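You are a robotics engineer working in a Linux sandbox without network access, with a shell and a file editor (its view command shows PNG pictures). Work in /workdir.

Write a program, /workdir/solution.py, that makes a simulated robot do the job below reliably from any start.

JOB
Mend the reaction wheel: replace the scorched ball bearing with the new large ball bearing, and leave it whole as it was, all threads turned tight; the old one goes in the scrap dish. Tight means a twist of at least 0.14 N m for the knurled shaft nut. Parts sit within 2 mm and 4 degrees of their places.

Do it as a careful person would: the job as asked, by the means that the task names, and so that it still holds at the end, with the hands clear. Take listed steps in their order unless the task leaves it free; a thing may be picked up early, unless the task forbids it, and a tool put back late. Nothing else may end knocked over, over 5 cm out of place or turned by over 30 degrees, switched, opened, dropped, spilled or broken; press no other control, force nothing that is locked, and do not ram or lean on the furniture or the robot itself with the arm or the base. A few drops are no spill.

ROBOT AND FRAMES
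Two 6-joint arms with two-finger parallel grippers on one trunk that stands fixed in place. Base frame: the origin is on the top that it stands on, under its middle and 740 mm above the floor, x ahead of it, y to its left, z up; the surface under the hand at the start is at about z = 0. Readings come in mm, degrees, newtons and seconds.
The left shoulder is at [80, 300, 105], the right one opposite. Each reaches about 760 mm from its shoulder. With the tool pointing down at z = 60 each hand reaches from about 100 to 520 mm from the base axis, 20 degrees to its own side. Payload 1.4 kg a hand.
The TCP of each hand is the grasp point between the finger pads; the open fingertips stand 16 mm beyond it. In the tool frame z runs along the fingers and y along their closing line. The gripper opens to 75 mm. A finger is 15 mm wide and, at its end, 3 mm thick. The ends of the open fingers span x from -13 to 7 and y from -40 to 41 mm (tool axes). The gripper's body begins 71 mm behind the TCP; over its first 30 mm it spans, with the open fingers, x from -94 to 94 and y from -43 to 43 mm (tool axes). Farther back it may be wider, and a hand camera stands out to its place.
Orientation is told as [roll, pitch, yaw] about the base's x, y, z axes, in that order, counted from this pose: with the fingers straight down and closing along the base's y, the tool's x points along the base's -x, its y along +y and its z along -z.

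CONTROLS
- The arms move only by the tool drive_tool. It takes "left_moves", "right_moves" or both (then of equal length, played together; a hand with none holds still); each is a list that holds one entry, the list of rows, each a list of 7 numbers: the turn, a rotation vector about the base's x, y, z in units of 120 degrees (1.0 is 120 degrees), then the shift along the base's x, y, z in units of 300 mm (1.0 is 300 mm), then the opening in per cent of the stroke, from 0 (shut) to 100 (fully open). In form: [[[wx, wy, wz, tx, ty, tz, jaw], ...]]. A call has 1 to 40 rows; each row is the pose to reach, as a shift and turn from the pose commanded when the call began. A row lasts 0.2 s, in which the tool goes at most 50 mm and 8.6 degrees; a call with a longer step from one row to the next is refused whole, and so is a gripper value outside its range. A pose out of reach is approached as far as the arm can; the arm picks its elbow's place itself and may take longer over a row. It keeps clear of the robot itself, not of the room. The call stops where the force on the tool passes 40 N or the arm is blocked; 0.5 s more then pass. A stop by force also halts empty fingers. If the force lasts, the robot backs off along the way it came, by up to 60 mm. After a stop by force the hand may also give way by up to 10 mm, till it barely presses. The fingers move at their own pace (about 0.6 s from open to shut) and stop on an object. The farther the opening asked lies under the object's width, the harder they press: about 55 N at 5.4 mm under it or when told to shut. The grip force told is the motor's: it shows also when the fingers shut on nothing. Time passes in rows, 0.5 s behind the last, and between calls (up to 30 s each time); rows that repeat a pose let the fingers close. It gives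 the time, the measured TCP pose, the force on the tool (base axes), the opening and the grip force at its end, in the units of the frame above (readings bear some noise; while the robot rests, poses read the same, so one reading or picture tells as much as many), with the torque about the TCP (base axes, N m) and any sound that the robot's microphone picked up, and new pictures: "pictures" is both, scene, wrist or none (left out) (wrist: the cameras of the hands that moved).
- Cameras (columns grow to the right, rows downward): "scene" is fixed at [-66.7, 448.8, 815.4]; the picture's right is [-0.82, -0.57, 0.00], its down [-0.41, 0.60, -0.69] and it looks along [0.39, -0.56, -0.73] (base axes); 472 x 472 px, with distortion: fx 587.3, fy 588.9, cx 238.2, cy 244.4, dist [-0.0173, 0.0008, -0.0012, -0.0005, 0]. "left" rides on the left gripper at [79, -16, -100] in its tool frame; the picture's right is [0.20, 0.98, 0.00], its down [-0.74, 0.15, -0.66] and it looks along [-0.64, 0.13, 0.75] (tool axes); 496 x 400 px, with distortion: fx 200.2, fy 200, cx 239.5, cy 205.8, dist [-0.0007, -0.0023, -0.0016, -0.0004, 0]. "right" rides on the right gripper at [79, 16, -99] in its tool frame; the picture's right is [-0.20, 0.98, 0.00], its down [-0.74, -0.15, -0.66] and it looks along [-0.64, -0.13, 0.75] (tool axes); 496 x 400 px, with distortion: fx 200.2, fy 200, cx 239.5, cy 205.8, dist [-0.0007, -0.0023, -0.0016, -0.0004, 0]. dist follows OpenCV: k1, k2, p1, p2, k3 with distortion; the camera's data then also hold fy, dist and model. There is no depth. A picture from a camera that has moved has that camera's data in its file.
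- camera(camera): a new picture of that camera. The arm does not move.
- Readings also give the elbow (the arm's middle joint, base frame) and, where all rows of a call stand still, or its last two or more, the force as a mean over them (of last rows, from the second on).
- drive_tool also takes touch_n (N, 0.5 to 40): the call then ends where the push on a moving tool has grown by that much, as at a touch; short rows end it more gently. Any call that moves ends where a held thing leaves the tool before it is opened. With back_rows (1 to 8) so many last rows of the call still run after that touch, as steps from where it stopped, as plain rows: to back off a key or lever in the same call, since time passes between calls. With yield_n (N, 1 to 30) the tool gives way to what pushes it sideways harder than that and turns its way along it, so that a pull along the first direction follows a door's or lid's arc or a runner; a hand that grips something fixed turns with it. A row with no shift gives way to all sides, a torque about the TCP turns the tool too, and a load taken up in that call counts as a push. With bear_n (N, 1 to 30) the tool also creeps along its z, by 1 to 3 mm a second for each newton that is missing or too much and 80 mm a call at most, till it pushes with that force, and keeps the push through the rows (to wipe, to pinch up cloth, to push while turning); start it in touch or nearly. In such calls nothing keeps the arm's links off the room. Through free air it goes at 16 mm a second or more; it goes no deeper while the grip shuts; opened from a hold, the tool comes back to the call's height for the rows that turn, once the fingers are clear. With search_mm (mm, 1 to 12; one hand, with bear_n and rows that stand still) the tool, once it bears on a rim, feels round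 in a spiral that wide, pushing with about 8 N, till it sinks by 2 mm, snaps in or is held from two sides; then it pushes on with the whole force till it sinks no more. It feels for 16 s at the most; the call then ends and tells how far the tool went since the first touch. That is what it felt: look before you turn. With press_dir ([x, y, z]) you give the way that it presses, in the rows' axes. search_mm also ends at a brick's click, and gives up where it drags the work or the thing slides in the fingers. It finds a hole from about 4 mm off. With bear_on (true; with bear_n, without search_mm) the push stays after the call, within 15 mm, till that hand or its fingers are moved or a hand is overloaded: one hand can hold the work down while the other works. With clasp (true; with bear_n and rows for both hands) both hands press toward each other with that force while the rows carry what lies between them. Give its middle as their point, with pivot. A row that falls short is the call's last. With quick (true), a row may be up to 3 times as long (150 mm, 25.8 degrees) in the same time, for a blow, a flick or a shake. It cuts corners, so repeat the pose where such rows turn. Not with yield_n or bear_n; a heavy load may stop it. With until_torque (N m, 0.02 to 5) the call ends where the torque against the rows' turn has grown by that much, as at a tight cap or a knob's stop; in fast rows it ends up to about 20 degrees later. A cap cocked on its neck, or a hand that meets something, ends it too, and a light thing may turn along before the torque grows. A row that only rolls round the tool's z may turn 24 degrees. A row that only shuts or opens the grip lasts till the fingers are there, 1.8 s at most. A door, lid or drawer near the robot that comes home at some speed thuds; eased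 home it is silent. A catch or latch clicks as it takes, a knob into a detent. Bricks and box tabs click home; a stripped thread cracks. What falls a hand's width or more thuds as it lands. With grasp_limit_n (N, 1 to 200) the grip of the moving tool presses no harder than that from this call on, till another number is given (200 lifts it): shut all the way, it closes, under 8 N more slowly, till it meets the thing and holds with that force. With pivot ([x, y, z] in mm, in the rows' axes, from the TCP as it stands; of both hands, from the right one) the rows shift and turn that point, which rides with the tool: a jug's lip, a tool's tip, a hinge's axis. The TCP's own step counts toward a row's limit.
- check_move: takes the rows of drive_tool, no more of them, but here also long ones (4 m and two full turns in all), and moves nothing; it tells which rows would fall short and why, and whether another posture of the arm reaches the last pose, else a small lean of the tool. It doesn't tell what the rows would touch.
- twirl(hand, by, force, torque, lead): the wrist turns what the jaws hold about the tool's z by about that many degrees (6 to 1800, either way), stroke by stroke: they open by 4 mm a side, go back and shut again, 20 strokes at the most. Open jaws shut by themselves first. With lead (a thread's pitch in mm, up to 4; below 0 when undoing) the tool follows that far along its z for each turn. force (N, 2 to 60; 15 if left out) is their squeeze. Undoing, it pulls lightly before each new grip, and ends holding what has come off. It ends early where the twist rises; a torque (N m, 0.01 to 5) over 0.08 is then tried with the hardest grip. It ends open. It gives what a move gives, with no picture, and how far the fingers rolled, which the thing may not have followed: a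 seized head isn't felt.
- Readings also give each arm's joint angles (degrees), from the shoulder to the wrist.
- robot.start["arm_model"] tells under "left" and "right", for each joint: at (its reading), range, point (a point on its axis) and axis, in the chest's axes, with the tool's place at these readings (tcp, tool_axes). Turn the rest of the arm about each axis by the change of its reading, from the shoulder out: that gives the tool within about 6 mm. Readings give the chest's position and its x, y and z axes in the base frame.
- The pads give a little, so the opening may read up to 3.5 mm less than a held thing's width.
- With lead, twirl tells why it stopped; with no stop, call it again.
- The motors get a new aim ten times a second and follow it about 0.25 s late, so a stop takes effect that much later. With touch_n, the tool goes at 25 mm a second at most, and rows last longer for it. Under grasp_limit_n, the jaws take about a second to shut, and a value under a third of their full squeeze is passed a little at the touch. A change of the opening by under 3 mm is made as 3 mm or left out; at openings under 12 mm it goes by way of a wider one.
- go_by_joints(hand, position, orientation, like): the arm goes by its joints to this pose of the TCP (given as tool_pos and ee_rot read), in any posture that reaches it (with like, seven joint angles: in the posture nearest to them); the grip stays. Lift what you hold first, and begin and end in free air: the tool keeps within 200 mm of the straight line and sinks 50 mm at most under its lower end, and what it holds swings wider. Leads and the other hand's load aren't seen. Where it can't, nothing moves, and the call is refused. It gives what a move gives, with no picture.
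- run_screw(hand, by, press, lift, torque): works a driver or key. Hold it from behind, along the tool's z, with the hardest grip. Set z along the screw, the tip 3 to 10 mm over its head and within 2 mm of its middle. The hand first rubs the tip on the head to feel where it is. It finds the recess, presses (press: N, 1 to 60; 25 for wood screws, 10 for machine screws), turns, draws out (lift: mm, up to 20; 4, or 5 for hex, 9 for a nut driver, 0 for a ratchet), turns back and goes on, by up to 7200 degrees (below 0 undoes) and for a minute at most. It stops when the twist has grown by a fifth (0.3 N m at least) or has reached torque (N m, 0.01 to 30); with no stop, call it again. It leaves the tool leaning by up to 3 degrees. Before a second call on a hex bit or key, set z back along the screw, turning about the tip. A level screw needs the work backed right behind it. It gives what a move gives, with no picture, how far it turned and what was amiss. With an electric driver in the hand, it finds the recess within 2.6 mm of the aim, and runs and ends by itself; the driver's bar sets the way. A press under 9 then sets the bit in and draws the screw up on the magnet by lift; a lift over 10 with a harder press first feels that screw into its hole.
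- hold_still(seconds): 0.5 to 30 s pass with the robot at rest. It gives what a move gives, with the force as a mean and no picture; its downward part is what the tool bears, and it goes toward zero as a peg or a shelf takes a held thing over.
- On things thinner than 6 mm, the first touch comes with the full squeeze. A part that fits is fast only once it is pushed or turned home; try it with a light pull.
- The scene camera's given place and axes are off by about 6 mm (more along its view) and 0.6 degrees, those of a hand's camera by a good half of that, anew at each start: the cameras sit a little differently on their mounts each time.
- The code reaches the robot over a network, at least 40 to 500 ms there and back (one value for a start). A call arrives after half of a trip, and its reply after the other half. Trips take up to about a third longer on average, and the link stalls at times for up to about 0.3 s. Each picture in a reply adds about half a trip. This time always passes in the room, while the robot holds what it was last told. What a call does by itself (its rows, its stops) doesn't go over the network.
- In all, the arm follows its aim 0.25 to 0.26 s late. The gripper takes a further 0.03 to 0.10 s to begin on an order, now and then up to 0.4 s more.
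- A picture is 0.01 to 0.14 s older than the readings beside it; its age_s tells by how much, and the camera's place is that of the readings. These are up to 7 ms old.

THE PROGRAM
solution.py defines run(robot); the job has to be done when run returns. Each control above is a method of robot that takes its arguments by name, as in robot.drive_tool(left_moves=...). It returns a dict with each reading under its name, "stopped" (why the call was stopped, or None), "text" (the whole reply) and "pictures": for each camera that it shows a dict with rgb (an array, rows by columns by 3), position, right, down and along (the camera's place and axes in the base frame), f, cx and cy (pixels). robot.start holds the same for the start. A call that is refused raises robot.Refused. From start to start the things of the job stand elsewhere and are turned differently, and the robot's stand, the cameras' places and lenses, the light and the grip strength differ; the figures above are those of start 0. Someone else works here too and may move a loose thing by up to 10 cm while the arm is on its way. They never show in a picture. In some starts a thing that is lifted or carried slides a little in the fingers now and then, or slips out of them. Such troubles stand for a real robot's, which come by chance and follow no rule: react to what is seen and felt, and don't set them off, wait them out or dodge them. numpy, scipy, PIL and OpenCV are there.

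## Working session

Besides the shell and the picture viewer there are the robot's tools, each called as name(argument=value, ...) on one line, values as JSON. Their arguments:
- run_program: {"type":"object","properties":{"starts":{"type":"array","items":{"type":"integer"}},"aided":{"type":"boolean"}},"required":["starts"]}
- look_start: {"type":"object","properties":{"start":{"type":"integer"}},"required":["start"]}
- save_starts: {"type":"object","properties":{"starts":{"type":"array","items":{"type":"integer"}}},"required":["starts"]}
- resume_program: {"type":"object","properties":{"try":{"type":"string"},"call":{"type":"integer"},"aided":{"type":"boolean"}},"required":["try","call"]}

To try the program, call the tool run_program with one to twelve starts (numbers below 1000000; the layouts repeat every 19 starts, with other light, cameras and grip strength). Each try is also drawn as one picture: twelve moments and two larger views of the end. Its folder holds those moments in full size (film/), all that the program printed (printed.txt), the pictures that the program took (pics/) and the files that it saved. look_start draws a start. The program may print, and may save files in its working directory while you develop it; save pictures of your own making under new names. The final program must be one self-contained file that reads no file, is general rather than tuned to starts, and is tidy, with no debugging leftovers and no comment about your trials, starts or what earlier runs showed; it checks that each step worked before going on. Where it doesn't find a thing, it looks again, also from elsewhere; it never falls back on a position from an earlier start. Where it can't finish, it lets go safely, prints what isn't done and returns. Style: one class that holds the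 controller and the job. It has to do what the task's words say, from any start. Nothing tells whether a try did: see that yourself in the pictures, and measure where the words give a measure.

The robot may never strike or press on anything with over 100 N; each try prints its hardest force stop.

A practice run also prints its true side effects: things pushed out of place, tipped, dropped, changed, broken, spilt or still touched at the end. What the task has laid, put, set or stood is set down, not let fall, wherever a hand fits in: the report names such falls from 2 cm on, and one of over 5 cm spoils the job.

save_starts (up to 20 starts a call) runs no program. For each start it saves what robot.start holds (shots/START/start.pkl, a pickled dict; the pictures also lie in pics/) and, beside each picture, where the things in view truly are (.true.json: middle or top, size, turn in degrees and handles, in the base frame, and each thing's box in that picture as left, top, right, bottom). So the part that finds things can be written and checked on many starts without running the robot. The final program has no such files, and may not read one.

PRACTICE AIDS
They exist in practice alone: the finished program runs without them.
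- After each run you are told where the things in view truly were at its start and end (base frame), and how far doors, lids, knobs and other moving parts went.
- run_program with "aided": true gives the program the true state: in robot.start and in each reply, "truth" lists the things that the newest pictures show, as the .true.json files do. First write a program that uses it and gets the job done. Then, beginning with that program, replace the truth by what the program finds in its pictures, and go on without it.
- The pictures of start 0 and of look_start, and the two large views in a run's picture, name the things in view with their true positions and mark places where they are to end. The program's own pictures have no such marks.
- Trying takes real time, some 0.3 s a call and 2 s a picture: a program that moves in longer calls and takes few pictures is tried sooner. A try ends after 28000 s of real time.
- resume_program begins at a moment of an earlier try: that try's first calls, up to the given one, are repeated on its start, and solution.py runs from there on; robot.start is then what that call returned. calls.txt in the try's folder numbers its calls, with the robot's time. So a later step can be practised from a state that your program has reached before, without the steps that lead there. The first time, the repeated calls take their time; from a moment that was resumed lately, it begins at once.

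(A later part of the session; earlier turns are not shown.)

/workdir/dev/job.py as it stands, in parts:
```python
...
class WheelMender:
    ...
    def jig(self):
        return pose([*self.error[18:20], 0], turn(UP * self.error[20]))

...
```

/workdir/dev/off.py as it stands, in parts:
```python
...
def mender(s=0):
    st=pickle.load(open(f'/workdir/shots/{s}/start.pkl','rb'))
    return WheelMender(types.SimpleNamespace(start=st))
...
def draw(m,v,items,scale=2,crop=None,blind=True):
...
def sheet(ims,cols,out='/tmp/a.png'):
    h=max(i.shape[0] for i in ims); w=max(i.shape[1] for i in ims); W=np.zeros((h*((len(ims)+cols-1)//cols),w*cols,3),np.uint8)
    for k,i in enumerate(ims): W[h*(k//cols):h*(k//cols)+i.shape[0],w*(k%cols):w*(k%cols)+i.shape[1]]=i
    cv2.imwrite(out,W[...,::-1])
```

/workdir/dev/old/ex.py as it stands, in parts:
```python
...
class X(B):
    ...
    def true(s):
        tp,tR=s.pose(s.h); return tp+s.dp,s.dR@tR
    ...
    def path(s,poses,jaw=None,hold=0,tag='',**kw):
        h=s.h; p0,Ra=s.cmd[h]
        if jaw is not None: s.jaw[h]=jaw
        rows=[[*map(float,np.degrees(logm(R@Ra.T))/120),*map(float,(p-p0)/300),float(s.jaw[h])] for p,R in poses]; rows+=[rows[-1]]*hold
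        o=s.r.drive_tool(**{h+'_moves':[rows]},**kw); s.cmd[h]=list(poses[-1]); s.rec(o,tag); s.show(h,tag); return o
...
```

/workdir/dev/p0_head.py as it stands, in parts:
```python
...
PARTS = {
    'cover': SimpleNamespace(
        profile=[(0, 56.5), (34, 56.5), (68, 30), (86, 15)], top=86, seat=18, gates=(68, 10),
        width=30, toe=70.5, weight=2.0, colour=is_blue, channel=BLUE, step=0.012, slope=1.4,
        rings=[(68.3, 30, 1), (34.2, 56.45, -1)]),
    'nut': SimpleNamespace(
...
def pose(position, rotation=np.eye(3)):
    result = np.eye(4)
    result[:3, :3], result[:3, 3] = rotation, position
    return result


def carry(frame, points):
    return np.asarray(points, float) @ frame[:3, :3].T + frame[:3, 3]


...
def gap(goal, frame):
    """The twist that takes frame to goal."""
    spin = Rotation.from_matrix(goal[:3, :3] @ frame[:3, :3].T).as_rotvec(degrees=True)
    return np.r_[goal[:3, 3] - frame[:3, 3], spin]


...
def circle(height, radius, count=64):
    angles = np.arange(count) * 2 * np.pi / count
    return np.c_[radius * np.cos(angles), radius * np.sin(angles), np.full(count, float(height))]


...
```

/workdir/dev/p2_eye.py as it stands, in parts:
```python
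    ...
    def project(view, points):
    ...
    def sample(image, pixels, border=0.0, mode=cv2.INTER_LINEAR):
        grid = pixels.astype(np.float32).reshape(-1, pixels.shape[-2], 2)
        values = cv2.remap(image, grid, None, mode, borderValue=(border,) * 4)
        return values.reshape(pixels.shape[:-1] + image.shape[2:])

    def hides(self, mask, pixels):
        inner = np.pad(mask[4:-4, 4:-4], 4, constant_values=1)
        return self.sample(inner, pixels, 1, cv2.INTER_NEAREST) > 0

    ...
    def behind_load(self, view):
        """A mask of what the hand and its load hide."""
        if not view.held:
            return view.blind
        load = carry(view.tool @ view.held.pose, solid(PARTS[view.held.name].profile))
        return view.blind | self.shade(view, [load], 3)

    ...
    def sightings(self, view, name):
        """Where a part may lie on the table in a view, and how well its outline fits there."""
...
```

View /workdir/runs/016_start0/film.png

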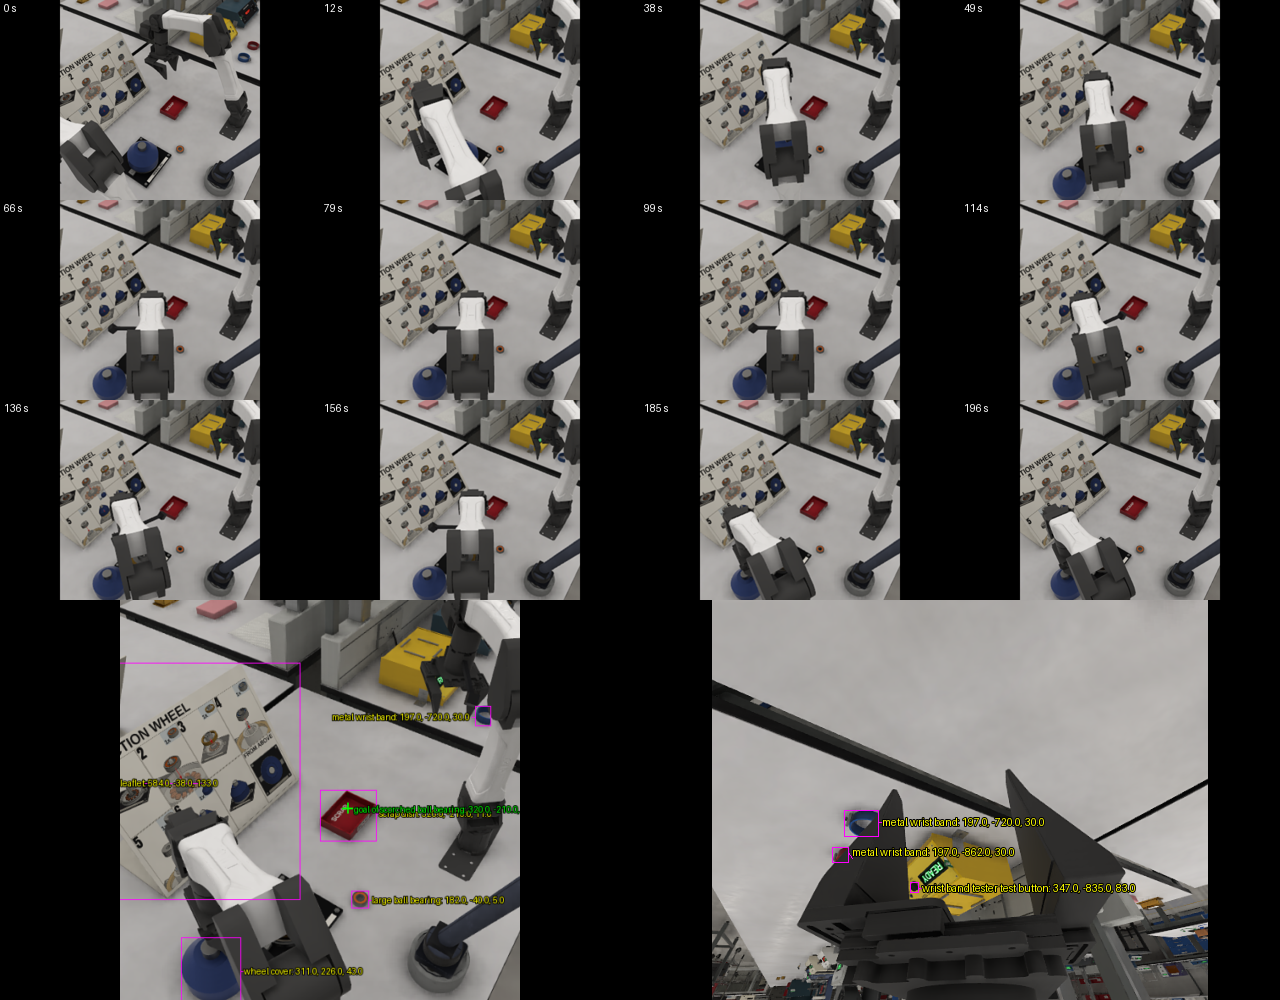

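```bash
cd /workdir; grep -v "reg True" runs/016_start18/printed.txt | cut -c1-200 | head -60; cat dev/off.py dev/ed.py dev/build.py; ls runs
```

```text
== find: checkpoint 0 t=0 bias [0.00 0.00 0.00 0.00 0.00 0.00] lag [0.45 0.70 0.60 0.30 0.50 0.65] err [0.0 0.0 0.0 0.0 0.0 0.0] jig [0.0 0.0 0.0] {}
   TRUTH large bal [-144 16] z0 tilt0 | wheel cov [0 0] z18 tilt0 | scrap dis [6 -187] z0 tilt0
 2 t5 go [264.9 300.0 200.0] miss [0.3 0.0 0.0 -0.1 -0.1 -0.0] F [0.4 -0.2 0.6] Tz -0.01 w 75.0 {'jaw': 75}
 3 t7 go [240.9 396.2 200.0] miss [3.1 1.6 -0.8 -0.4 0.1 0.2] F [0.2 -0.5 -0.2] Tz 0.03 w 75.0 {'jaw': 75}
 4 t11 go [237.4 197.5 200.0] miss [-0.4 3.4 0.2 0.5 -0.6 0.3] F [0.1 1.4 0.4] Tz -0.01 w 75.0 {'jaw': 75}
 5 t12 go [177.5 132.1 200.0] miss [-0.3 -3.1 -1.0 0.2 0.1 -0.2] F [1.1 0.2 0.1] Tz -0.04 w 75.0 {'jaw': 75}
 6 t14 go [95.5 98.1 200.0] miss [1.3 2.7 2.1 -0.1 0.0 0.2] F [0.3 -0.4 0.4] Tz -0.04 w 75.0 {'jaw': 75}
     reg False 
     dish None
     dish None
     dish None
     dish (106, np.float64(0.96), '[6.8 -185.4 -2.9]', 4)
     dish (103, np.float64(0.94), '[6.2 -185.6 -1.0]', 4)
     dish (99, np.float64(0.9), '[5.6 -188.0 -0.2]', 4)
     fit new bearing 7 0.12 at [201.74 60.12 0.70] tilt [-0.0 -0.0] moved [8.7 -10.4 0.7 0.0 -0.0] sd [2.45 0.58 1.96 0.30 0.30]
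     fit new bearing 5 0.08 at [208.33 89.01 1.16] tilt [-0.0 -0.0] moved [11.3 -7.7 1.2 0.0 -0.0] sd [2.64 0.64 1.86 0.30 0.30]
 7 t21 go [-188.1 -96.6 203.3] miss [0.2 0.6 -0.6 0.1 -0.0 -0.1] F [0.4 1.3 -0.9] Tz -0.03 w 75.0 
Traceback (most recent call last):
  File "/workdir/dev/dbg.py", line 72, in run
    if extra is None or not getattr(extra,'only',0): m.work(); m.stage=m.last_stage
                                                     ~~~~~~^^
  File "solution.py", line 1273, in work
    step()
    ~~~~^^
  File "/workdir/dev/dbg.py", line 62, in g
    s.stage=i; s.check(name); fn()
                              ~~^^
  File "solution.py", line 866, in survey
    self.search(name)
    ~~~~~~~~~~~^^^^^^
  File "solution.py", line 895, in search
    view = self.overlook(*stand)
  File "solution.py", line 839, in overlook
    self.go(pose(self.around(direction, distance, 200), axes), jaw=None if self.held else 75,
    ~~~~~~~^^^^^^^^^^^^^^^^^^^^^^^^^^^^^^^^^^^^^^^^^^^^^^^^^^^^^^^^^^^^^^^^^^^^^^^^^^^^^^^^^^
  File "/workdir/dev/dbg.py", line 28, in go
    r=W.go(s,*goals,**k); o=s.now
  File "solution.py", line 321, in go
    raise RuntimeError('a place is out of reach')
RuntimeError: a place is out of reach
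== failed: checkpoint 7 t=21 bias [-0.14 0.06 -0.17 0.01 0.24 -0.12] lag [0.51 0.35 0.36 0.25 0.33 0.57] err [-0.5 -0.0 -1.1 -2.7 1.5 -0.3] jig [287.9 184.7 1.7] {'dish': '[7 -185]'}
   TRUTH large bal [-144 16] z0 tilt0 | wheel cov [0 0] z18 tilt0 | scrap dis [6 -187] z0 tilt0
import sys,pickle,types,copy; sys.path.insert(0,'/workdir/dev')
import build; open('/workdir/dev/job.py','w').write(build.source())
from job import *
np.set_printoptions(precision=2,suppress=True,linewidth=200)
def mender(s=0):
    st=pickle.load(open(f'/workdir/shots/{s}/start.pkl','rb'))
    return WheelMender(types.SimpleNamespace(start=st))
def feed(m,o):
    m.now.update(o); m.now['pictures']=dict(o['pictures']); m.read_joints(); return m.snap()
def draw(m,v,items,scale=2,crop=None,blind=True):
    im=(np.clip(v.image*.6,0,1)**(1/2.2)*255).astype(np.uint8)
    if blind: im[(v.blind>0)&(cv2.erode(v.blind,np.ones((3,3)))==0)]=(0,200,200)
    im=cv2.resize(im,None,fx=scale,fy=scale,interpolation=cv2.INTER_CUBIC)
    for T,o in items:
        P,u,n=m.trace(v,T,o if callable(o) else (lambda e:m.part_outline(o,e)))
        for a,b in zip(u,n):
            a=(a+.5)*scale-.5; cv2.line(im,tuple(a.round().astype(int).tolist()),tuple((a+4*b).round().astype(int).tolist()),(0,255,0),1); cv2.circle(im,tuple(a.round().astype(int).tolist()),1,(255,0,0),-1)
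    if crop is not None:
        c,h=crop; c=((m.project(v,c)+.5)*scale).astype(int); im=np.pad(im,((h,h),(h,h),(0,0)))[max(c[1],0):max(c[1],0)+2*h,max(c[0],0):max(c[0],0)+2*h]
    return im[::-1,::-1]
def sheet(ims,cols,out='/tmp/a.png'):
    h=max(i.shape[0] for i in ims); w=max(i.shape[1] for i in ims); W=np.zeros((h*((len(ims)+cols-1)//cols),w*cols,3),np.uint8)
    for k,i in enumerate(ims): W[h*(k//cols):h*(k//cols)+i.shape[0],w*(k%cols):w*(k%cols)+i.shape[1]]=i
    cv2.imwrite(out,W[...,::-1])
def sub(p,*pairs):
    p='/workdir/dev/'+p; s=open(p).read()
    for a,b in zip(pairs[::2],pairs[1::2]):
        assert s.count(a)==1,(p,a,s.count(a)); s=s.replace(a,b)
    open(p,'w').write(s)
def cut(p,start,end,new):
    p='/workdir/dev/'+p; s=open(p).read(); assert s.count(start)==1,(start,s.count(start))
    a=s.index(start); b=s.index(end,a+1) if end else len(s); open(p,'w').write(s[:a]+new+s[b:])
import glob
def source(): return ''.join(open(f).read() for f in sorted(glob.glob('/workdir/dev/p[0-9]_*.py')))
if __name__=='__main__': open('/workdir/dev/job.py','w').write(source())
002_start0
003_start0
004_start0
005_start0
006_start0
007_start0
008_start0
009_start0
010_start0
011_start0
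012_start0
013_start0
014_start0
015_start0
016_start0
016_start12
016_start18
016_start2
```

```bash
cd /workdir; cat > dev/ev.py <<'E'
"""detector evaluation on saved views: python3 dev/ev.py RUN... """
import sys,time; sys.path.insert(0,'/workdir/dev')
from off import *
NAMES={'cover':'wheel cover','nut':'knurled shaft nut','flywheel':'flywheel','small bearing':'small ball bearing','old bearing':'scorched ball bearing','new bearing':'large ball bearing','dish':'scrap dish'}
def load(run):
    s=int(run.split('start')[1])%19; m=mender(s); vs=pickle.load(open(f'/workdir/runs/{run}/views.pkl','rb'))
    for v in vs: v.image=v.image.astype(np.float32)
    return m,vs
def setup(m,v):
    m.error[18:]=[*v.jig[:2,3],gap(v.jig,np.eye(4))[5]]; m.mount=v.mount; m.stack=dict(v.stack)
def truth(v,name):
    t=v.true.get(NAMES[name]); o=v.true.get('wheel0')
    if not t or not o: return None
    return np.r_[v.jig[:2,3]+np.array(t['centre'][:2])-o['centre'][:2],t['foot_top_z'][0]]
if __name__=='__main__':
  for run in sys.argv[1:]:
    m,vs=load(run); print(run,len(vs),list(vs[-1].true))
    for k,v in enumerate(vs):
        setup(m,v)
        out=[]
        for name in ['cover','nut','flywheel','small bearing','old bearing','new bearing']:
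            t=truth(v,name)
            for f in m.sightings(v,name):
                e=np.linalg.norm(f.pose[:2,3]-t[:2]) if t is not None else 999
                if f.good or e<20: out.append(f"{name[:7]}:{'T' if e<20 else 'F!'}{'' if e<20 else np.round(f.pose[:2,3]-v.jig[:2,3])} {f.count}/{f.share:.2f} d{np.linalg.norm(f.pose[:3,3]-v.eye):.0f} z{f.pose[2,3]:.0f}")
        print(k,v.n,' | '.join(out))
E
time python3 dev/ev.py 016_start2 | cut -c1-220 | awk 'NR%2==1' | head -90
```

```text
016_start2 110 ['large ball bearing', 'wheel cover', 'scrap dish', 'leaflet', 'wheel0', 'metal wrist band', 'wrist band tester test button', 'flywheel', 'small ball bearing', 'knurled shaft nut', 'scorched ball bearing']
1 6 
3 6 
5 6 new bea:T 20/0.33 d437 z2
7 8 nut:F![ -83. -169.] 22/0.38 d309 z-0 | new bea:T 56/0.93 d315 z-3
9 10 nut:F![ -83. -169.] 21/0.36 d310 z-0 | new bea:T 55/0.92 d315 z-2
11 20 cover:T 17/0.49 d248 z4 | new bea:T 60/1.00 d309 z-1
13 22 cover:T 4/0.18 d220 z3 | new bea:T 25/0.83 d313 z1
15 26 cover:T 6/0.27 d224 z1 | new bea:T 24/0.80 d314 z1
17 32 cover:T 5/0.23 d227 z-1 | new bea:T 26/0.79 d315 z1
19 38 cover:T 7/0.29 d224 z2 | new bea:T 23/0.66 d316 z1
21 44 cover:T 4/0.17 d226 z3 | new bea:T 24/0.86 d317 z1
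23 54 cover:T 7/0.27 d227 z2 | new bea:T 24/0.75 d318 z1
25 64 new bea:T 60/1.00 d306 z-1
27 66 nut:F![ -79. -149.] 25/0.43 d255 z11 | new bea:T 60/1.00 d283 z-2
29 75 cover:T 16/0.46 d247 z3 | new bea:T 59/0.98 d311 z-2
31 77 nut:F![ -79. -147.] 34/0.59 d245 z11 | new bea:T 60/1.00 d274 z-1
33 89 old bea:T 45/0.75 d153 z11
35 91 nut:F![389. 289.] 19/0.41 d723 z-0 | new bea:T 60/1.00 d145 z1
37 94 new bea:T 56/1.00 d144 z19
39 96 cover:T 6/0.16 d236 z-2
41 98 cover:T 8/0.24 d228 z-3
43 100 
45 114 cover:T 8/0.22 d244 z-3 | nut:F![219. -28.] 14/0.41 d348 z0
47 118 cover:T 20/0.59 d254 z5
49 120 
51 122 
53 133 cover:T 17/0.50 d244 z4
55 135 flywhee:T 66/0.67 d153 z-1 | flywhee:T 66/0.67 d153 z-1 | small b:T 52/0.88 d133 z24
57 138 cover:T 19/0.50 d253 z5
59 140 cover:T 17/0.45 d250 z4 | nut:F![220. -29.] 14/0.36 d355 z-1
61 155 nut:T 56/0.97 d168 z2
63 157 
65 160 cover:T 18/0.50 d249 z3
67 162 cover:T 7/0.19 d232 z-0
69 165 cover:F![ 25. 137.] 14/0.44 d291 z-2
71 169 cover:F![ 24. 136.] 16/0.50 d288 z-1
73 175 cover:T 11/0.37 d318 z-1
75 179 cover:F![ 23. 134.] 14/0.45 d285 z0
77 185 cover:F![ 25. 136.] 14/0.42 d286 z-2
79 191 cover:F![ 24. 135.] 15/0.48 d286 z-2
81 196 cover:F![ 24. 135.] 14/0.45 d283 z-1
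83 206 cover:F![ 311. -237.] 15/0.38 d595 z2 | cover:T 61/0.59 d234 z4
85 208 cover:T 61/0.84 d203 z3
87 211 
89 213 old bea:T 16/0.33 d452 z-1
91 215 nut:F![437. 161.] 14/0.40 d547 z-1
93 226 
95 230 
97 232 
99 245 
101 247 
103 262 nut:F![156.   1.] 21/0.36 d315 z-0
105 264 nut:F![   2. -216.] 17/0.61 d353 z0
107 266 
109 278 
real	0m8.628s
user	0m7.739s
sys	0m1.407s
```

```bash
cd /workdir; python3 - <<'E'
import json,glob
for s in range(19):
    T={}
    for f in glob.glob(f'shots/{s}/pics/*.true.json')+glob.glob(f'shots/{s}/*.true.json'):
        d=json.load(open(f)); d=d if isinstance(d,list) else d.get('things',d)
        for t in d:
            T[t['name']]=t
    if s==0: print(T)
    print(s,[(n[:8],t.get('centre'),t.get('size') if n[:4]=='leaf' else '',t.get('turn')) for n,t in T.items() if n[:4] in('leaf','whee','scra','larg')])
E
grep -h TRUTH runs/016_start2/printed.txt | sed -n 8,9p | cut -c1-250;grep -h TRUTH runs/016_start12/printed.txt | cut -c1-250
```

```text
{'large ball bearing': {'name': 'large ball bearing', 'centre': [182.0, -40.0, 5.0], 'size': [32.0, 32.0, 10.0], 'yaw': 69.0, 'tilt': 0, 'foot_top_z': [0.0, 10.0]}, 'wheel cover': {'name': 'wheel cover', 'centre': [270.0, 80.0, 61.0], 'size': [113.0, 113.0, 86.0], 'yaw': -90.0, 'tilt': 0, 'foot_top_z': [18.0, 104.0]}, 'scrap dish inside': {'name': 'scrap dish inside', 'top': [320.0, -210.0, 4.0], 'size': [100.0, 70.0], 'yaw': -90.0}, 'scrap dish': {'name': 'scrap dish', 'centre': [320.0, -210.0, 11.0], 'size': [110.0, 80.0, 22.0], 'yaw': -90.0, 'tilt': 0, 'foot_top_z': [0.0, 22.0]}, 'leaflet': {'name': 'leaflet', 'centre': [584.0, -38.0, 133.0], 'size': [420.0, 193.0, 265.0], 'yaw': -91.0, 'tilt': 0, 'foot_top_z': [0.0, 265.0], 'box': [-23, 161, 135, 413]}}
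0 [('large ba', [182.0, -40.0, 5.0], '', None), ('wheel co', [270.0, 80.0, 61.0], '', None), ('scrap di', None, '', None), ('scrap di', [320.0, -210.0, 11.0], '', None), ('leaflet', [584.0, -38.0, 133.0], [420.0, 193.0, 265.0], None)]
1 [('large ba', [108.0, -43.0, 5.0], '', None), ('wheel co', [170.0, 80.0, 61.0], '', None), ('scrap di', None, '', None), ('scrap di', [220.0, -210.0, 11.0], '', None), ('leaflet', [474.0, -15.0, 133.0], [420.0, 193.0, 265.0], None)]
2 [('large ba', [137.0, -141.0, 5.0], '', None), ('wheel co', [220.0, 30.0, 61.0], '', None), ('scrap di', None, '', None), ('scrap di', [270.0, -260.0, 11.0], '', None), ('leaflet', [510.0, -56.0, 133.0], [420.0, 193.0, 265.0], None)]
3 [('large ba', [280.0, -59.0, 5.0], '', None), ('wheel co', [270.0, 80.0, 61.0], '', None), ('scrap di', None, '', None), ('scrap di', [320.0, -210.0, 11.0], '', None), ('leaflet', [489.0, -29.0, 133.0], [420.0, 193.0, 265.0], None)]
4 [('large ba', [53.0, 124.0, 5.0], '', None), ('wheel co', [270.0, 180.0, 61.0], '', None), ('scrap di', None, '', None), ('leaflet', [539.0, 178.0, 133.0], [420.0, 193.0, 265.0], None), ('scrap di', [320.0, -110.0, 11.0], '', None)]
5 [('large ba', [99.0, -89.0, 5.0], '', None), ('wheel co', [270.0, 80.0, 61.0], '', None), ('scrap di', None, '', None), ('scrap di', [320.0, -210.0, 11.0], '', None), ('leaflet', [539.0, 74.0, 133.0], [420.0, 193.0, 265.0], None)]
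6 [('large ba', [121.0, -24.0, 5.0], '', None), ('wheel co', [270.0, 80.0, 61.0], '', None), ('scrap di', None, '', None), ('scrap di', [320.0, -210.0, 11.0], '', None), ('leaflet', [506.0, -50.0, 133.0], [420.0, 193.0, 265.0], None)]
7 [('large ba', [165.0, -135.0, 5.0], '', None), ('wheel co', [220.0, 80.0, 61.0], '', None), ('scrap di', None, '', None), ('scrap di', [270.0, -210.0, 11.0], '', None), ('leaflet', [470.0, -38.0, 133.0], [420.0, 193.0, 265.0], None)]
8 [('large ba', [361.0, -66.0, 5.0], '', None), ('wheel co', [270.0, 80.0, 61.0], '', None), ('scrap di', None, '', None), ('scrap di', [320.0, -210.0, 11.0], '', None), ('leaflet', [539.0, 156.0, 133.0], [420.0, 193.0, 265.0], None)]
9 [('large ba', [212.0, -89.0, 5.0], '', None), ('wheel co', [170.0, 80.0, 61.0], '', None), ('scrap di', None, '', None), ('scrap di', [220.0, -210.0, 11.0], '', None), ('leaflet', [395.0, -40.0, 133.0], [420.0, 193.0, 265.0], None)]
10 [('large ba', [194.0, -114.0, 5.0], '', None), ('wheel co', [270.0, 30.0, 61.0], '', None), ('scrap di', None, '', None), ('scrap di', [292.0, -178.0, 11.0], '', None), ('leaflet', [556.0, 86.0, 133.0], [420.0, 193.0, 265.0], None)]
11 [('large ba', [73.0, 106.0, 5.0], '', None), ('wheel co', [270.0, 180.0, 61.0], '', None), ('scrap di', None, '', None), ('leaflet', [555.0, 79.0, 133.0], [420.0, 193.0, 265.0], None), ('scrap di', [247.0, -61.0, 11.0], '', None)]
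12 [('large ba', [78.0, -52.0, 5.0], '', None), ('wheel co', [220.0, 130.0, 61.0], '', None), ('scrap di', None, '', None), ('scrap di', [270.0, -160.0, 11.0], '', None), ('leaflet', [489.0, 147.0, 133.0], [420.0, 193.0, 265.0], None)]
13 [('large ba', [89.0, -87.0, 5.0], '', None), ('wheel co', [270.0, 80.0, 61.0], '', None), ('scrap di', None, '', None), ('scrap di', [320.0, -210.0, 11.0], '', None), ('leaflet', [476.0, 170.0, 133.0], [420.0, 193.0, 265.0], None)]
14 [('large ba', [86.0, 70.0, 5.0], '', None), ('wheel co', [220.0, 130.0, 61.0], '', None), ('scrap di', None, '', None), ('leaflet', [438.0, 131.0, 133.0], [420.0, 193.0, 265.0], None), ('scrap di', [257.0, -41.0, 11.0], '', None)]
15 [('large ba', [326.0, -56.0, 5.0], '', None), ('wheel co', [270.0, 80.0, 61.0], '', None), ('scrap di', None, '', None), ('leaflet', [562.0, 165.0, 133.0], [420.0, 193.0, 265.0], None), ('scrap di', [173.0, -166.0, 11.0], '', None)]
16 [('large ba', [128.0, 80.0, 5.0], '', None), ('wheel co', [270.0, 80.0, 61.0], '', None), ('scrap di', None, '', None), ('scrap di', [291.0, -94.0, 11.0], '', None), ('leaflet', [519.0, -31.0, 133.0], [420.0, 193.0, 265.0], None)]
17 [('large ba', [129.0, 48.0, 5.0], '', None), ('wheel co', [270.0, 80.0, 61.0], '', None), ('scrap di', None, '', None), ('scrap di', [298.0, -102.0, 11.0], '', None), ('leaflet', [550.0, 29.0, 133.0], [420.0, 193.0, 265.0], None)]
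18 [('large ba', [126.0, 196.0, 5.0], '', None), ('wheel co', [270.0, 180.0, 61.0], '', None), ('scrap di', None, '', None), ('leaflet', [512.0, 130.0, 133.0], [420.0, 193.0, 265.0], None), ('scrap di', [276.0, -7.0, 11.0], '', None)]
   TRUTH large bal [0 0] z26 tilt0 | wheel cov [43 169] z0 tilt0 | scrap dis [41 -277] z0 tilt0 | flywheel [45 346] z0 tilt0 | small bal [45 346] z27 tilt0 | knurled s [-127 39] z0 tilt0 | scorched  [52 -290] z4 tilt0
   TRUTH large bal [0 0] z26 tilt0 | wheel cov [43 169] z0 tilt0 | scrap dis [41 -277] z0 tilt0 | flywheel [45 346] z0 tilt0 | small bal [45 346] z27 tilt0 | knurled s [-127 39] z0 tilt0 | scorched  [52 -290] z4 tilt0
   TRUTH large bal [-142 -182] z0 tilt0 | wheel cov [0 0] z18 tilt0 | scrap dis [50 -290] z0 tilt0
   TRUTH large bal [-142 -182] z0 tilt0 | wheel cov [0 0] z18 tilt0 | scrap dis [50 -290] z0 tilt0
   TRUTH large bal [-142 -182] z0 tilt0 | wheel cov [62 168] z0 tilt0 | scrap dis [50 -290] z0 tilt0 | flywheel [0 0] z27 tilt0 | small bal [0 0] z54 tilt0
   TRUTH large bal [-142 -182] z0 tilt0 | wheel cov [62 168] z0 tilt0 | scrap dis [50 -290] z0 tilt0 | flywheel [0 0] z27 tilt0 | small bal [0 0] z54 tilt0 | knurled s [-3 -124] z0 tilt0
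   TRUTH large bal [-142 -182] z0 tilt0 | wheel cov [62 168] z0 tilt0 | scrap dis [50 -290] z0 tilt0 | flywheel [-5 328] z0 tilt0 | small bal [-5 328] z27 tilt0 | knurled s [-3 -124] z0 tilt0
   TRUTH large bal [-142 -182] z0 tilt0 | wheel cov [62 168] z0 tilt0 | scrap dis [49 -290] z0 tilt0 | flywheel [-5 328] z0 tilt0 | small bal [-5 328] z27 tilt0 | knurled s [-3 -124] z0 tilt0 | scorched  [53 -288] z4 tilt0
   TRUTH large bal [0 0] z26 tilt0 | wheel cov [62 168] z0 tilt0 | scrap dis [49 -290] z0 tilt0 | flywheel [-5 328] z0 tilt0 | small bal [-5 328] z27 tilt0 | knurled s [-3 -124] z0 tilt0 | scorched  [53 -288] z4 tilt0
   TRUTH large bal [0 0] z26 tilt0 | wheel cov [62 168] z0 tilt0 | scrap dis [49 -290] z0 tilt0 | flywheel [0 0] z27 tilt0 | small bal [0 0] z54 tilt0 | knurled s [-3 -124] z0 tilt0 | scorched  [53 -288] z4 tilt0
   TRUTH large bal [0 0] z26 tilt0 | wheel cov [62 168] z0 tilt0 | scrap dis [49 -290] z0 tilt0 | flywheel [0 0] z27 tilt0 | small bal [0 0] z54 tilt0 | knurled s [0 0] z65 tilt0 | scorched  [53 -288] z4 tilt0
   TRUTH large bal [0 0] z26 tilt0 | wheel cov [0 0] z18 tilt0 | scrap dis [49 -290] z0 tilt0 | flywheel [0 0] z27 tilt0 | small bal [0 0] z54 tilt0 | knurled s [0 0] z65 tilt0 | scorched  [53 -288] z4 tilt0
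```

```bash
cd /workdir; cat > /tmp/e2.py <<'E'
import sys; sys.path.insert(0,'/workdir/dev')
from ev import *
import collections
R=collections.defaultdict(list)
for run in ['016_start2','016_start12','016_start0']:
    m,vs=load(run)
    for k,v in enumerate(vs):
        setup(m,v)
        for name in ['cover','nut','flywheel','old bearing','new bearing']:
            t=truth(v,name); part=PARTS[name]; hit=False
            mid=circle(*np.mean(part.rings,axis=0)[:2],24)
            for f in m.sightings(v,name):
                e=np.linalg.norm(f.pose[:2,3]-t[:2]) if t is not None else 999
                px=m.project(v,carry(f.pose,mid)); sh=~m.hides(v.blind,px)
                c=part.colour(*m.sample(v.image,px).T)[sh].mean() if sh.any() else 0
                hit|=e<20
                if f.count>=12 or e<20: R[name,e<20].append((int(np.linalg.norm(f.pose[:3,3]-v.eye)),f.count,round(float(f.share),2),round(float(c),1),round(float(sh.mean()),1)))
            if not hit and t is not None and t[2]<5 and not (v.held and v.held.name==name):
                px=m.project(v,mid+t); sh=~m.hides(m.behind_load(v),px)
                if sh.mean()>.7 and ((t-v.eye)@v.camera[:3,2])>0: R[name,'miss'].append((run[-2:],k,int(np.linalg.norm(t-v.eye))))
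for k in sorted(R,key=str):
    r=sorted(set(R[k])); print(k,len(r),r[::max(1,len(r)//28)])
E
python3 /tmp/e2.py
```

```text
('cover', np.False_) 74 [(280, 15, 0.48, 1.0, 0.4), (283, 14, 0.45, 1.0, 0.4), (285, 14, 0.44, 1.0, 0.4), (285, 15, 0.47, 1.0, 0.4), (288, 15, 0.45, 1.0, 0.4), (289, 14, 0.44, 1.0, 0.4), (363, 13, 0.25, 0.0, 0.7), (366, 16, 0.29, 0.0, 0.8), (372, 15, 0.26, 0.3, 0.8), (381, 12, 0.25, 0.4, 0.7), (386, 13, 0.18, 0.2, 1.0), (386, 16, 0.25, 0.4, 0.9), (389, 14, 0.2, 0.3, 1.0), (394, 14, 0.2, 0.2, 1.0), (402, 16, 0.22, 0.2, 1.0), (408, 17, 0.26, 0.2, 1.0), (427, 12, 0.16, 0.2, 1.0), (460, 23, 0.31, 0.4, 1.0), (508, 15, 0.22, 0.5, 1.0), (528, 16, 0.34, 0.2, 0.7), (535, 14, 0.23, 0.4, 0.8), (551, 20, 0.67, 0.4, 0.4), (557, 17, 0.35, 0.1, 0.7), (557, 23, 0.34, 0.2, 1.0), (564, 20, 0.29, 0.2, 1.0), (565, 12, 0.19, 0.2, 1.0), (576, 14, 0.19, 0.3, 1.0), (576, 20, 0.27, 0.2, 1.0), (578, 16, 0.22, 0.3, 1.0), (592, 14, 0.27, 0.2, 0.8), (594, 15, 0.38, 0.3, 0.6), (602, 15, 0.36, 0.1, 0.7), (631, 19, 0.27, 0.2, 1.0), (650, 23, 0.32, 0.4, 1.0), (949, 16, 0.3, 0.0, 0.9), (959, 14, 0.35, 0.1, 0.6), (968, 17, 0.33, 0.0, 0.8)]
('cover', np.True_) 82 [(198, 62, 0.87, 0.7, 0.8), (200, 64, 0.84, 0.7, 0.9), (202, 61, 0.84, 0.7, 0.8), (204, 61, 0.84, 0.7, 0.8), (207, 21, 0.62, 0.9, 0.3), (208, 21, 0.64, 0.9, 0.3), (209, 18, 0.56, 0.9, 0.3), (211, 19, 0.56, 0.9, 0.3), (212, 25, 0.29, 0.8, 0.8), (213, 19, 0.56, 0.9, 0.3), (213, 21, 0.58, 0.9, 0.3), (218, 5, 0.23, 1.0, 0.2), (220, 4, 0.18, 1.0, 0.2), (222, 6, 0.27, 1.0, 0.2), (223, 7, 0.29, 1.0, 0.2), (224, 5, 0.23, 1.0, 0.2), (226, 4, 0.17, 1.0, 0.2), (227, 3, 0.11, 1.0, 0.2), (227, 7, 0.27, 1.0, 0.2), (231, 7, 0.19, 1.0, 0.3), (236, 6, 0.16, 1.0, 0.3), (242, 16, 0.47, 0.9, 0.3), (244, 8, 0.22, 1.0, 0.3), (245, 16, 0.46, 0.9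, 0.3), (247, 20, 0.37, 0.8, 0.5), (248, 17, 0.49, 0.9, 0.3), (250, 17, 0.45, 0.9, 0.3), (252, 19, 0.5, 1.0, 0.3), (254, 20, 0.59, 0.9, 0.3), (261, 10, 0.19, 1.0, 0.6), (314, 8, 0.18, 0.5, 0.7), (315, 7, 0.17, 0.6, 0.6), (317, 8, 0.19, 0.6, 0.6), (318, 8, 0.19, 0.7, 0.7), (320, 7, 0.17, 0.6, 0.7), (322, 8, 0.19, 0.6, 0.7), (324, 6, 0.14, 0.5, 0.7), (328, 9, 0.2, 0.6, 0.8), (331, 8, 0.19, 0.6, 0.7), (332, 11, 0.25, 0.5, 0.8), (333, 11, 0.24, 0.5, 0.8)]
('flywheel', False) 41 [(271, 12, 0.15, 0.5, 0.6), (278, 12, 0.1, 0.0, 1.0), (281, 13, 0.11, 0.2, 1.0), (283, 13, 0.11, 0.2, 1.0), (288, 17, 0.27, 0.5, 0.5), (290, 14, 0.21, 0.5, 0.5), (294, 18, 0.24, 0.4, 0.6), (294, 19, 0.24, 0.4, 0.6), (299, 16, 0.13, 0.1, 1.0), (300, 12, 0.1, 0.1, 1.0), (301, 14, 0.11, 0.1, 1.0), (315, 19, 0.15, 0.1, 1.0), (317, 15, 0.12, 0.1, 1.0), (317, 15, 0.13, 0.0, 0.9), (317, 16, 0.13, 0.1, 1.0), (322, 14, 0.12, 0.1, 0.9), (329, 14, 0.12, 0.2, 1.0), (330, 14, 0.11, 0.2, 1.0), (331, 15, 0.12, 0.2, 1.0), (332, 15, 0.12, 0.2, 1.0), (332, 17, 0.14, 0.2, 1.0), (333, 15, 0.12, 0.2, 1.0), (371, 16, 0.16, 0.1, 0.8), (371, 20, 0.18, 0.0, 0.9), (376, 19, 0.19, 0.1, 0.8), (377, 20, 0.18, 0.1, 0.8), (385, 13, 0.17, 0.1, 0.6), (399, 17, 0.15, 0.1, 0.9), (405, 14, 0.11, 0.0, 1.0), (406, 27, 0.22, 0.5, 1.0), (407, 27, 0.22, 0.4, 1.0), (409, 24, 0.19, 0.5, 1.0), (410, 29, 0.23, 0.5, 1.0), (441, 21, 0.17, 0.2, 1.0), (457, 25, 0.2, 0.5, 1.0), (458, 23, 0.19, 0.1, 1.0), (461, 25, 0.2, 0.5, 1.0), (477, 12, 0.1, 0.1, 1.0), (483, 12, 0.1, 0.2, 1.0), (561, 24, 0.19, 0.1, 1.0), (591, 12, 0.1, 0.2, 1.0)]
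('flywheel', np.True_) 9 [(147, 52, 0.54, 1.0, 0.8), (148, 53, 0.54, 1.0, 0.8), (148, 54, 0.55, 1.0, 0.8), (148, 56, 0.57, 1.0, 0.8), (152, 66, 0.67, 1.0, 0.8), (163, 20, 0.2, 0.7, 0.8), (164, 20, 0.2, 0.7, 0.8), (184, 62, 0.52, 1.0, 1.0), (189, 75, 0.63, 1.0, 0.9)]
('new bearing', np.False_) 4 [(627, 15, 0.25, 0.3, 1.0), (639, 12, 0.2, 0.2, 1.0), (639, 14, 0.23, 0.1, 1.0), (682, 14, 0.23, 0.2, 1.0)]
('new bearing', np.True_) 49 [(139, 60, 1.0, 0.5, 1.0), (141, 37, 0.66, 0.2, 1.0), (143, 56, 1.0, 0.4, 1.0), (143, 60, 1.0, 1.0, 1.0), (144, 60, 1.0, 0.9, 1.0), (155, 60, 1.0, 1.0, 1.0), (158, 60, 1.0, 1.0, 1.0), (201, 20, 0.91, 1.0, 0.4), (260, 60, 1.0, 1.0, 1.0), (261, 60, 1.0, 1.0, 1.0), (262, 60, 1.0, 1.0, 1.0), (264, 60, 1.0, 1.0, 1.0), (273, 60, 1.0, 1.0, 1.0), (274, 60, 1.0, 1.0, 1.0), (278, 60, 1.0, 1.0, 1.0), (282, 60, 1.0, 1.0, 1.0), (286, 60, 1.0, 1.0, 1.0), (305, 60, 1.0, 1.0, 1.0), (307, 6, 1.0, 1.0, 0.1), (308, 60, 1.0, 1.0, 1.0), (310, 22, 1.0, 1.0, 0.4), (310, 59, 0.98, 1.0, 1.0), (312, 25, 0.83, 1.0, 0.5), (313, 22, 0.79, 1.0, 0.5), (313, 22, 0.85, 1.0, 0.5), (313, 22, 1.0, 1.0, 0.4), (313, 24, 0.8, 1.0, 0.5), (314, 21, 1.0, 1.0, 0.4), (314, 55, 0.92, 1.0, 1.0), (315, 21, 0.81, 1.0, 0.5), (315, 22, 0.71, 1.0, 0.5), (315, 26, 0.79, 1.0, 0.5), (315, 56, 0.93, 1.0, 1.0), (315, 57, 0.95, 1.0, 1.0), (316, 23, 0.66, 1.0, 0.5), (316, 24, 0.73, 1.0, 0.5), (316, 26, 0.74, 1.0, 0.6), (317, 24, 0.75, 1.0, 0.5), (317, 24, 0.86, 1.0, 0.5), (331, 58, 0.97, 1.0, 1.0), (334, 54, 1.0, 1.0, 1.0), (367, 52, 0.87, 1.0, 1.0), (381, 57, 0.95, 1.0, 1.0), (382, 28, 0.47, 1.0, 1.0), (383, 60, 1.0, 1.0, 1.0), (393, 60, 1.0, 1.0, 1.0), (437, 20, 0.33, 0.9, 1.0), (444, 29, 0.48, 1.0, 1.0), (463, 2, 0.4, 0.0, 0.0)]
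('nut', 'miss') 4 [('12', 49, 141), ('12', 50, 141), ('t2', 62, 146), ('t2', 63, 144)]
('nut', False) 350 [(145, 30, 0.52, 0.0, 1.0), (235, 12, 0.28, 0.3, 0.7), (261, 12, 0.27, 0.0, 0.8), (274, 12, 0.21, 0.1, 1.0), (276, 15, 0.26, 0.2, 1.0), (287, 14, 0.24, 0.1, 1.0), (304, 14, 0.24, 0.1, 1.0), (308, 14, 0.24, 0.1, 1.0), (314, 12, 0.32, 0.0, 0.6), (322, 18, 0.31, 0.1, 1.0), (329, 16, 0.28, 0.1, 1.0), (347, 12, 0.21, 0.1, 1.0), (352, 17, 0.37, 0.1, 0.7), (357, 16, 0.32, 0.3, 1.0), (365, 16, 0.28, 0.0, 1.0), (374, 12, 0.21, 0.7, 1.0), (383, 16, 0.28, 0.1, 1.0), (392, 15, 0.26, 0.3, 1.0), (412, 24, 0.41, 0.1, 1.0), (441, 22, 0.38, 0.2, 1.0), (470, 12, 0.21, 0.3, 1.0), (479, 20, 0.34, 0.7, 1.0), (493, 13, 0.22, 0.3, 1.0), (539, 15, 0.26, 0.2, 1.0), (555, 13, 0.28, 0.5, 0.8), (565, 23, 0.5, 0.3, 0.8), (593, 14, 0.24, 0.4, 1.0), (623, 14, 0.24, 0.3, 1.0), (643, 23, 0.4, 0.2, 1.0), (738, 22, 0.38, 0.2, 1.0)]
('nut', np.True_) 21 [(142, 28, 0.65, 1.0, 1.0), (142, 30, 0.71, 1.0, 1.0), (144, 27, 0.64, 0.4, 1.0), (166, 56, 0.97, 1.0, 1.0), (167, 56, 0.97, 1.0, 1.0), (206, 42, 0.72, 0.3, 1.0), (209, 35, 0.69, 0.3, 1.0), (227, 20, 0.91, 1.0, 0.4), (227, 24, 0.92, 1.0, 0.4), (233, 6, 0.15, 0.4, 0.6), (235, 7, 0.18, 0.5, 0.6), (255, 51, 0.88, 1.0, 1.0), (257, 52, 0.9, 1.0, 1.0), (264, 39, 0.85, 1.0, 0.7), (265, 47, 0.81, 1.0, 1.0), (265, 49, 0.84, 1.0, 1.0), (267, 41, 0.79, 1.0, 1.0), (268, 46, 0.79, 1.0, 1.0), (270, 39, 0.87, 1.0, 0.7), (274, 47, 0.81, 1.0, 1.0), (275, 51, 0.88, 1.0, 1.0)]
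('old bearing', False) 42 [(201, 15, 0.25, 0.3, 1.0), (206, 12, 0.2, 0.1, 1.0), (255, 12, 0.2, 0.5, 1.0), (257, 13, 0.22, 0.6, 1.0), (263, 15, 0.25, 0.7, 1.0), (264, 14, 0.23, 0.7, 1.0), (272, 14, 0.23, 0.8, 1.0), (273, 14, 0.23, 0.8, 1.0), (303, 16, 0.27, 0.8, 1.0), (304, 14, 0.23, 0.8, 1.0), (308, 12, 0.31, 0.7, 0.6), (308, 13, 0.22, 0.7, 1.0), (310, 13, 0.22, 0.7, 1.0), (311, 12, 0.3, 0.8, 0.7), (312, 12, 0.31, 0.7, 0.6), (312, 14, 0.23, 0.7, 1.0), (313, 12, 0.3, 0.7, 0.6), (322, 14, 0.23, 0.8, 1.0), (327, 14, 0.25, 0.6, 1.0), (363, 12, 0.2, 0.1, 1.0), (364, 12, 0.2, 0.0, 1.0), (365, 13, 0.22, 0.0, 1.0), (366, 13, 0.22, 0.0, 1.0), (367, 14, 0.23, 0.0, 1.0), (370, 18, 0.3, 0.0, 1.0), (372, 15, 0.26, 0.6, 1.0), (376, 16, 0.27, 0.8, 1.0), (378, 13, 0.22, 0.1, 1.0), (379, 12, 0.2, 0.1, 1.0), (380, 13, 0.22, 0.1, 1.0), (380, 15, 0.25, 0.8, 1.0), (383, 12, 0.2, 0.1, 1.0), (385, 16, 0.27, 0.6, 1.0), (392, 14, 0.23, 0.1, 1.0), (396, 12, 0.2, 0.1, 1.0), (396, 14, 0.23, 0.7, 1.0), (437, 14, 0.23, 0.7, 1.0), (439, 14, 0.23, 0.0, 1.0), (447, 13, 0.22, 0.8, 1.0), (635, 18, 0.3, 0.5, 1.0), (636, 18, 0.3, 0.5, 1.0), (685, 14, 0.23, 0.5, 1.0)]
('old bearing', np.True_) 26 [(152, 45, 0.75, 0.7, 1.0), (165, 50, 0.83, 0.3, 1.0), (298, 17, 0.38, 0.9, 0.8), (319, 10, 0.22, 0.3, 0.8), (320, 21, 0.35, 1.0, 1.0), (325, 21, 0.35, 1.0, 1.0), (327, 19, 0.32, 1.0, 1.0), (402, 20, 0.33, 0.8, 1.0), (403, 27, 0.45, 0.8, 1.0), (406, 18, 0.3, 0.7, 1.0), (407, 6, 0.18, 0.4, 0.6), (407, 20, 0.33, 0.8, 1.0), (409, 8, 0.3, 0.4, 0.5), (409, 18, 0.33, 0.7, 0.8), (410, 22, 0.39, 0.8, 1.0), (412, 16, 0.27, 0.8, 1.0), (413, 19, 0.32, 0.7, 1.0), (413, 21, 0.35, 0.8, 1.0), (417, 12, 0.2, 0.8, 1.0), (417, 17, 0.32, 0.4, 0.9), (418, 14, 0.23, 0.8, 1.0), (420, 16, 0.27, 0.7, 1.0), (440, 17, 0.28, 0.5, 1.0), (447,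 15, 0.44, 0.2, 0.6), (449, 11, 0.18, 0.8, 1.0), (451, 16, 0.33, 0.4, 0.8)]
```

```bash
cd /workdir; cat > /tmp/e3.py <<'E'
import sys; sys.path.insert(0,'/workdir/dev')
from ev import *
ims=[]
for run,name,lo,hi,n in [('016_start2','cover',310,340,2),('016_start12','cover',205,262,2),('016_start12','flywheel',160,190,2),('016_start2','old bearing',150,330,2),('016_start12','nut',200,240,1)]:
    m,vs=load(run); c=0
    for k,v in list(enumerate(vs))[::-1]:
        setup(m,v); t=truth(v,name)
        if t is None or t[2]>5: continue
        S=[f for f in m.sightings(v,name) if np.linalg.norm(f.pose[:2,3]-t[:2])<30 and lo<np.linalg.norm(f.pose[:3,3]-v.eye)<hi and f.share<.8]
        if S and c<n:
            c+=1; print(run,k,name,[(f.count,round(f.share,2),f.pose[:3,3]-t,f.rough-t[:2]) for f in S])
            ims.append(draw(m,v,[(f.pose,name) for f in S],3,(t+[0,0,20],200)))
sheet(ims,3)
E
python3 /tmp/e3.py
```

```text
016_start2 76 cover [(8, np.float64(0.27), array([-0.39, -3.82,  1.14]), array([  5.32, -27.02]))]
016_start2 74 cover [(9, np.float64(0.33), array([ 0.48, -1.63,  0.45]), array([  7.96, -29.29]))]
016_start12 75 cover [(71, np.float64(0.69), array([-1.69,  0.66,  3.19]), array([-1.72,  0.57]))]
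016_start12 54 cover [(11, np.float64(0.22), array([-17.84,  -9.18,  -6.51]), array([ -1.62, -13.06]))]
016_start12 42 flywheel [(62, np.float64(0.52), array([-3.91,  2.88,  2.3 ]), array([-4.8 ,  2.69]))]
016_start2 33 old bearing [(45, np.float64(0.75), array([-2.78,  1.57,  7.42]), array([  5.13, -12.81]))]
016_start12 35 nut [(35, np.float64(0.69), array([-1.26, -1.01,  3.88]), array([ 4.03, -1.63])), (17, np.float64(0.29), array([-19.67,   5.86,  -3.02]), array([-11.55,   0.99]))]
```

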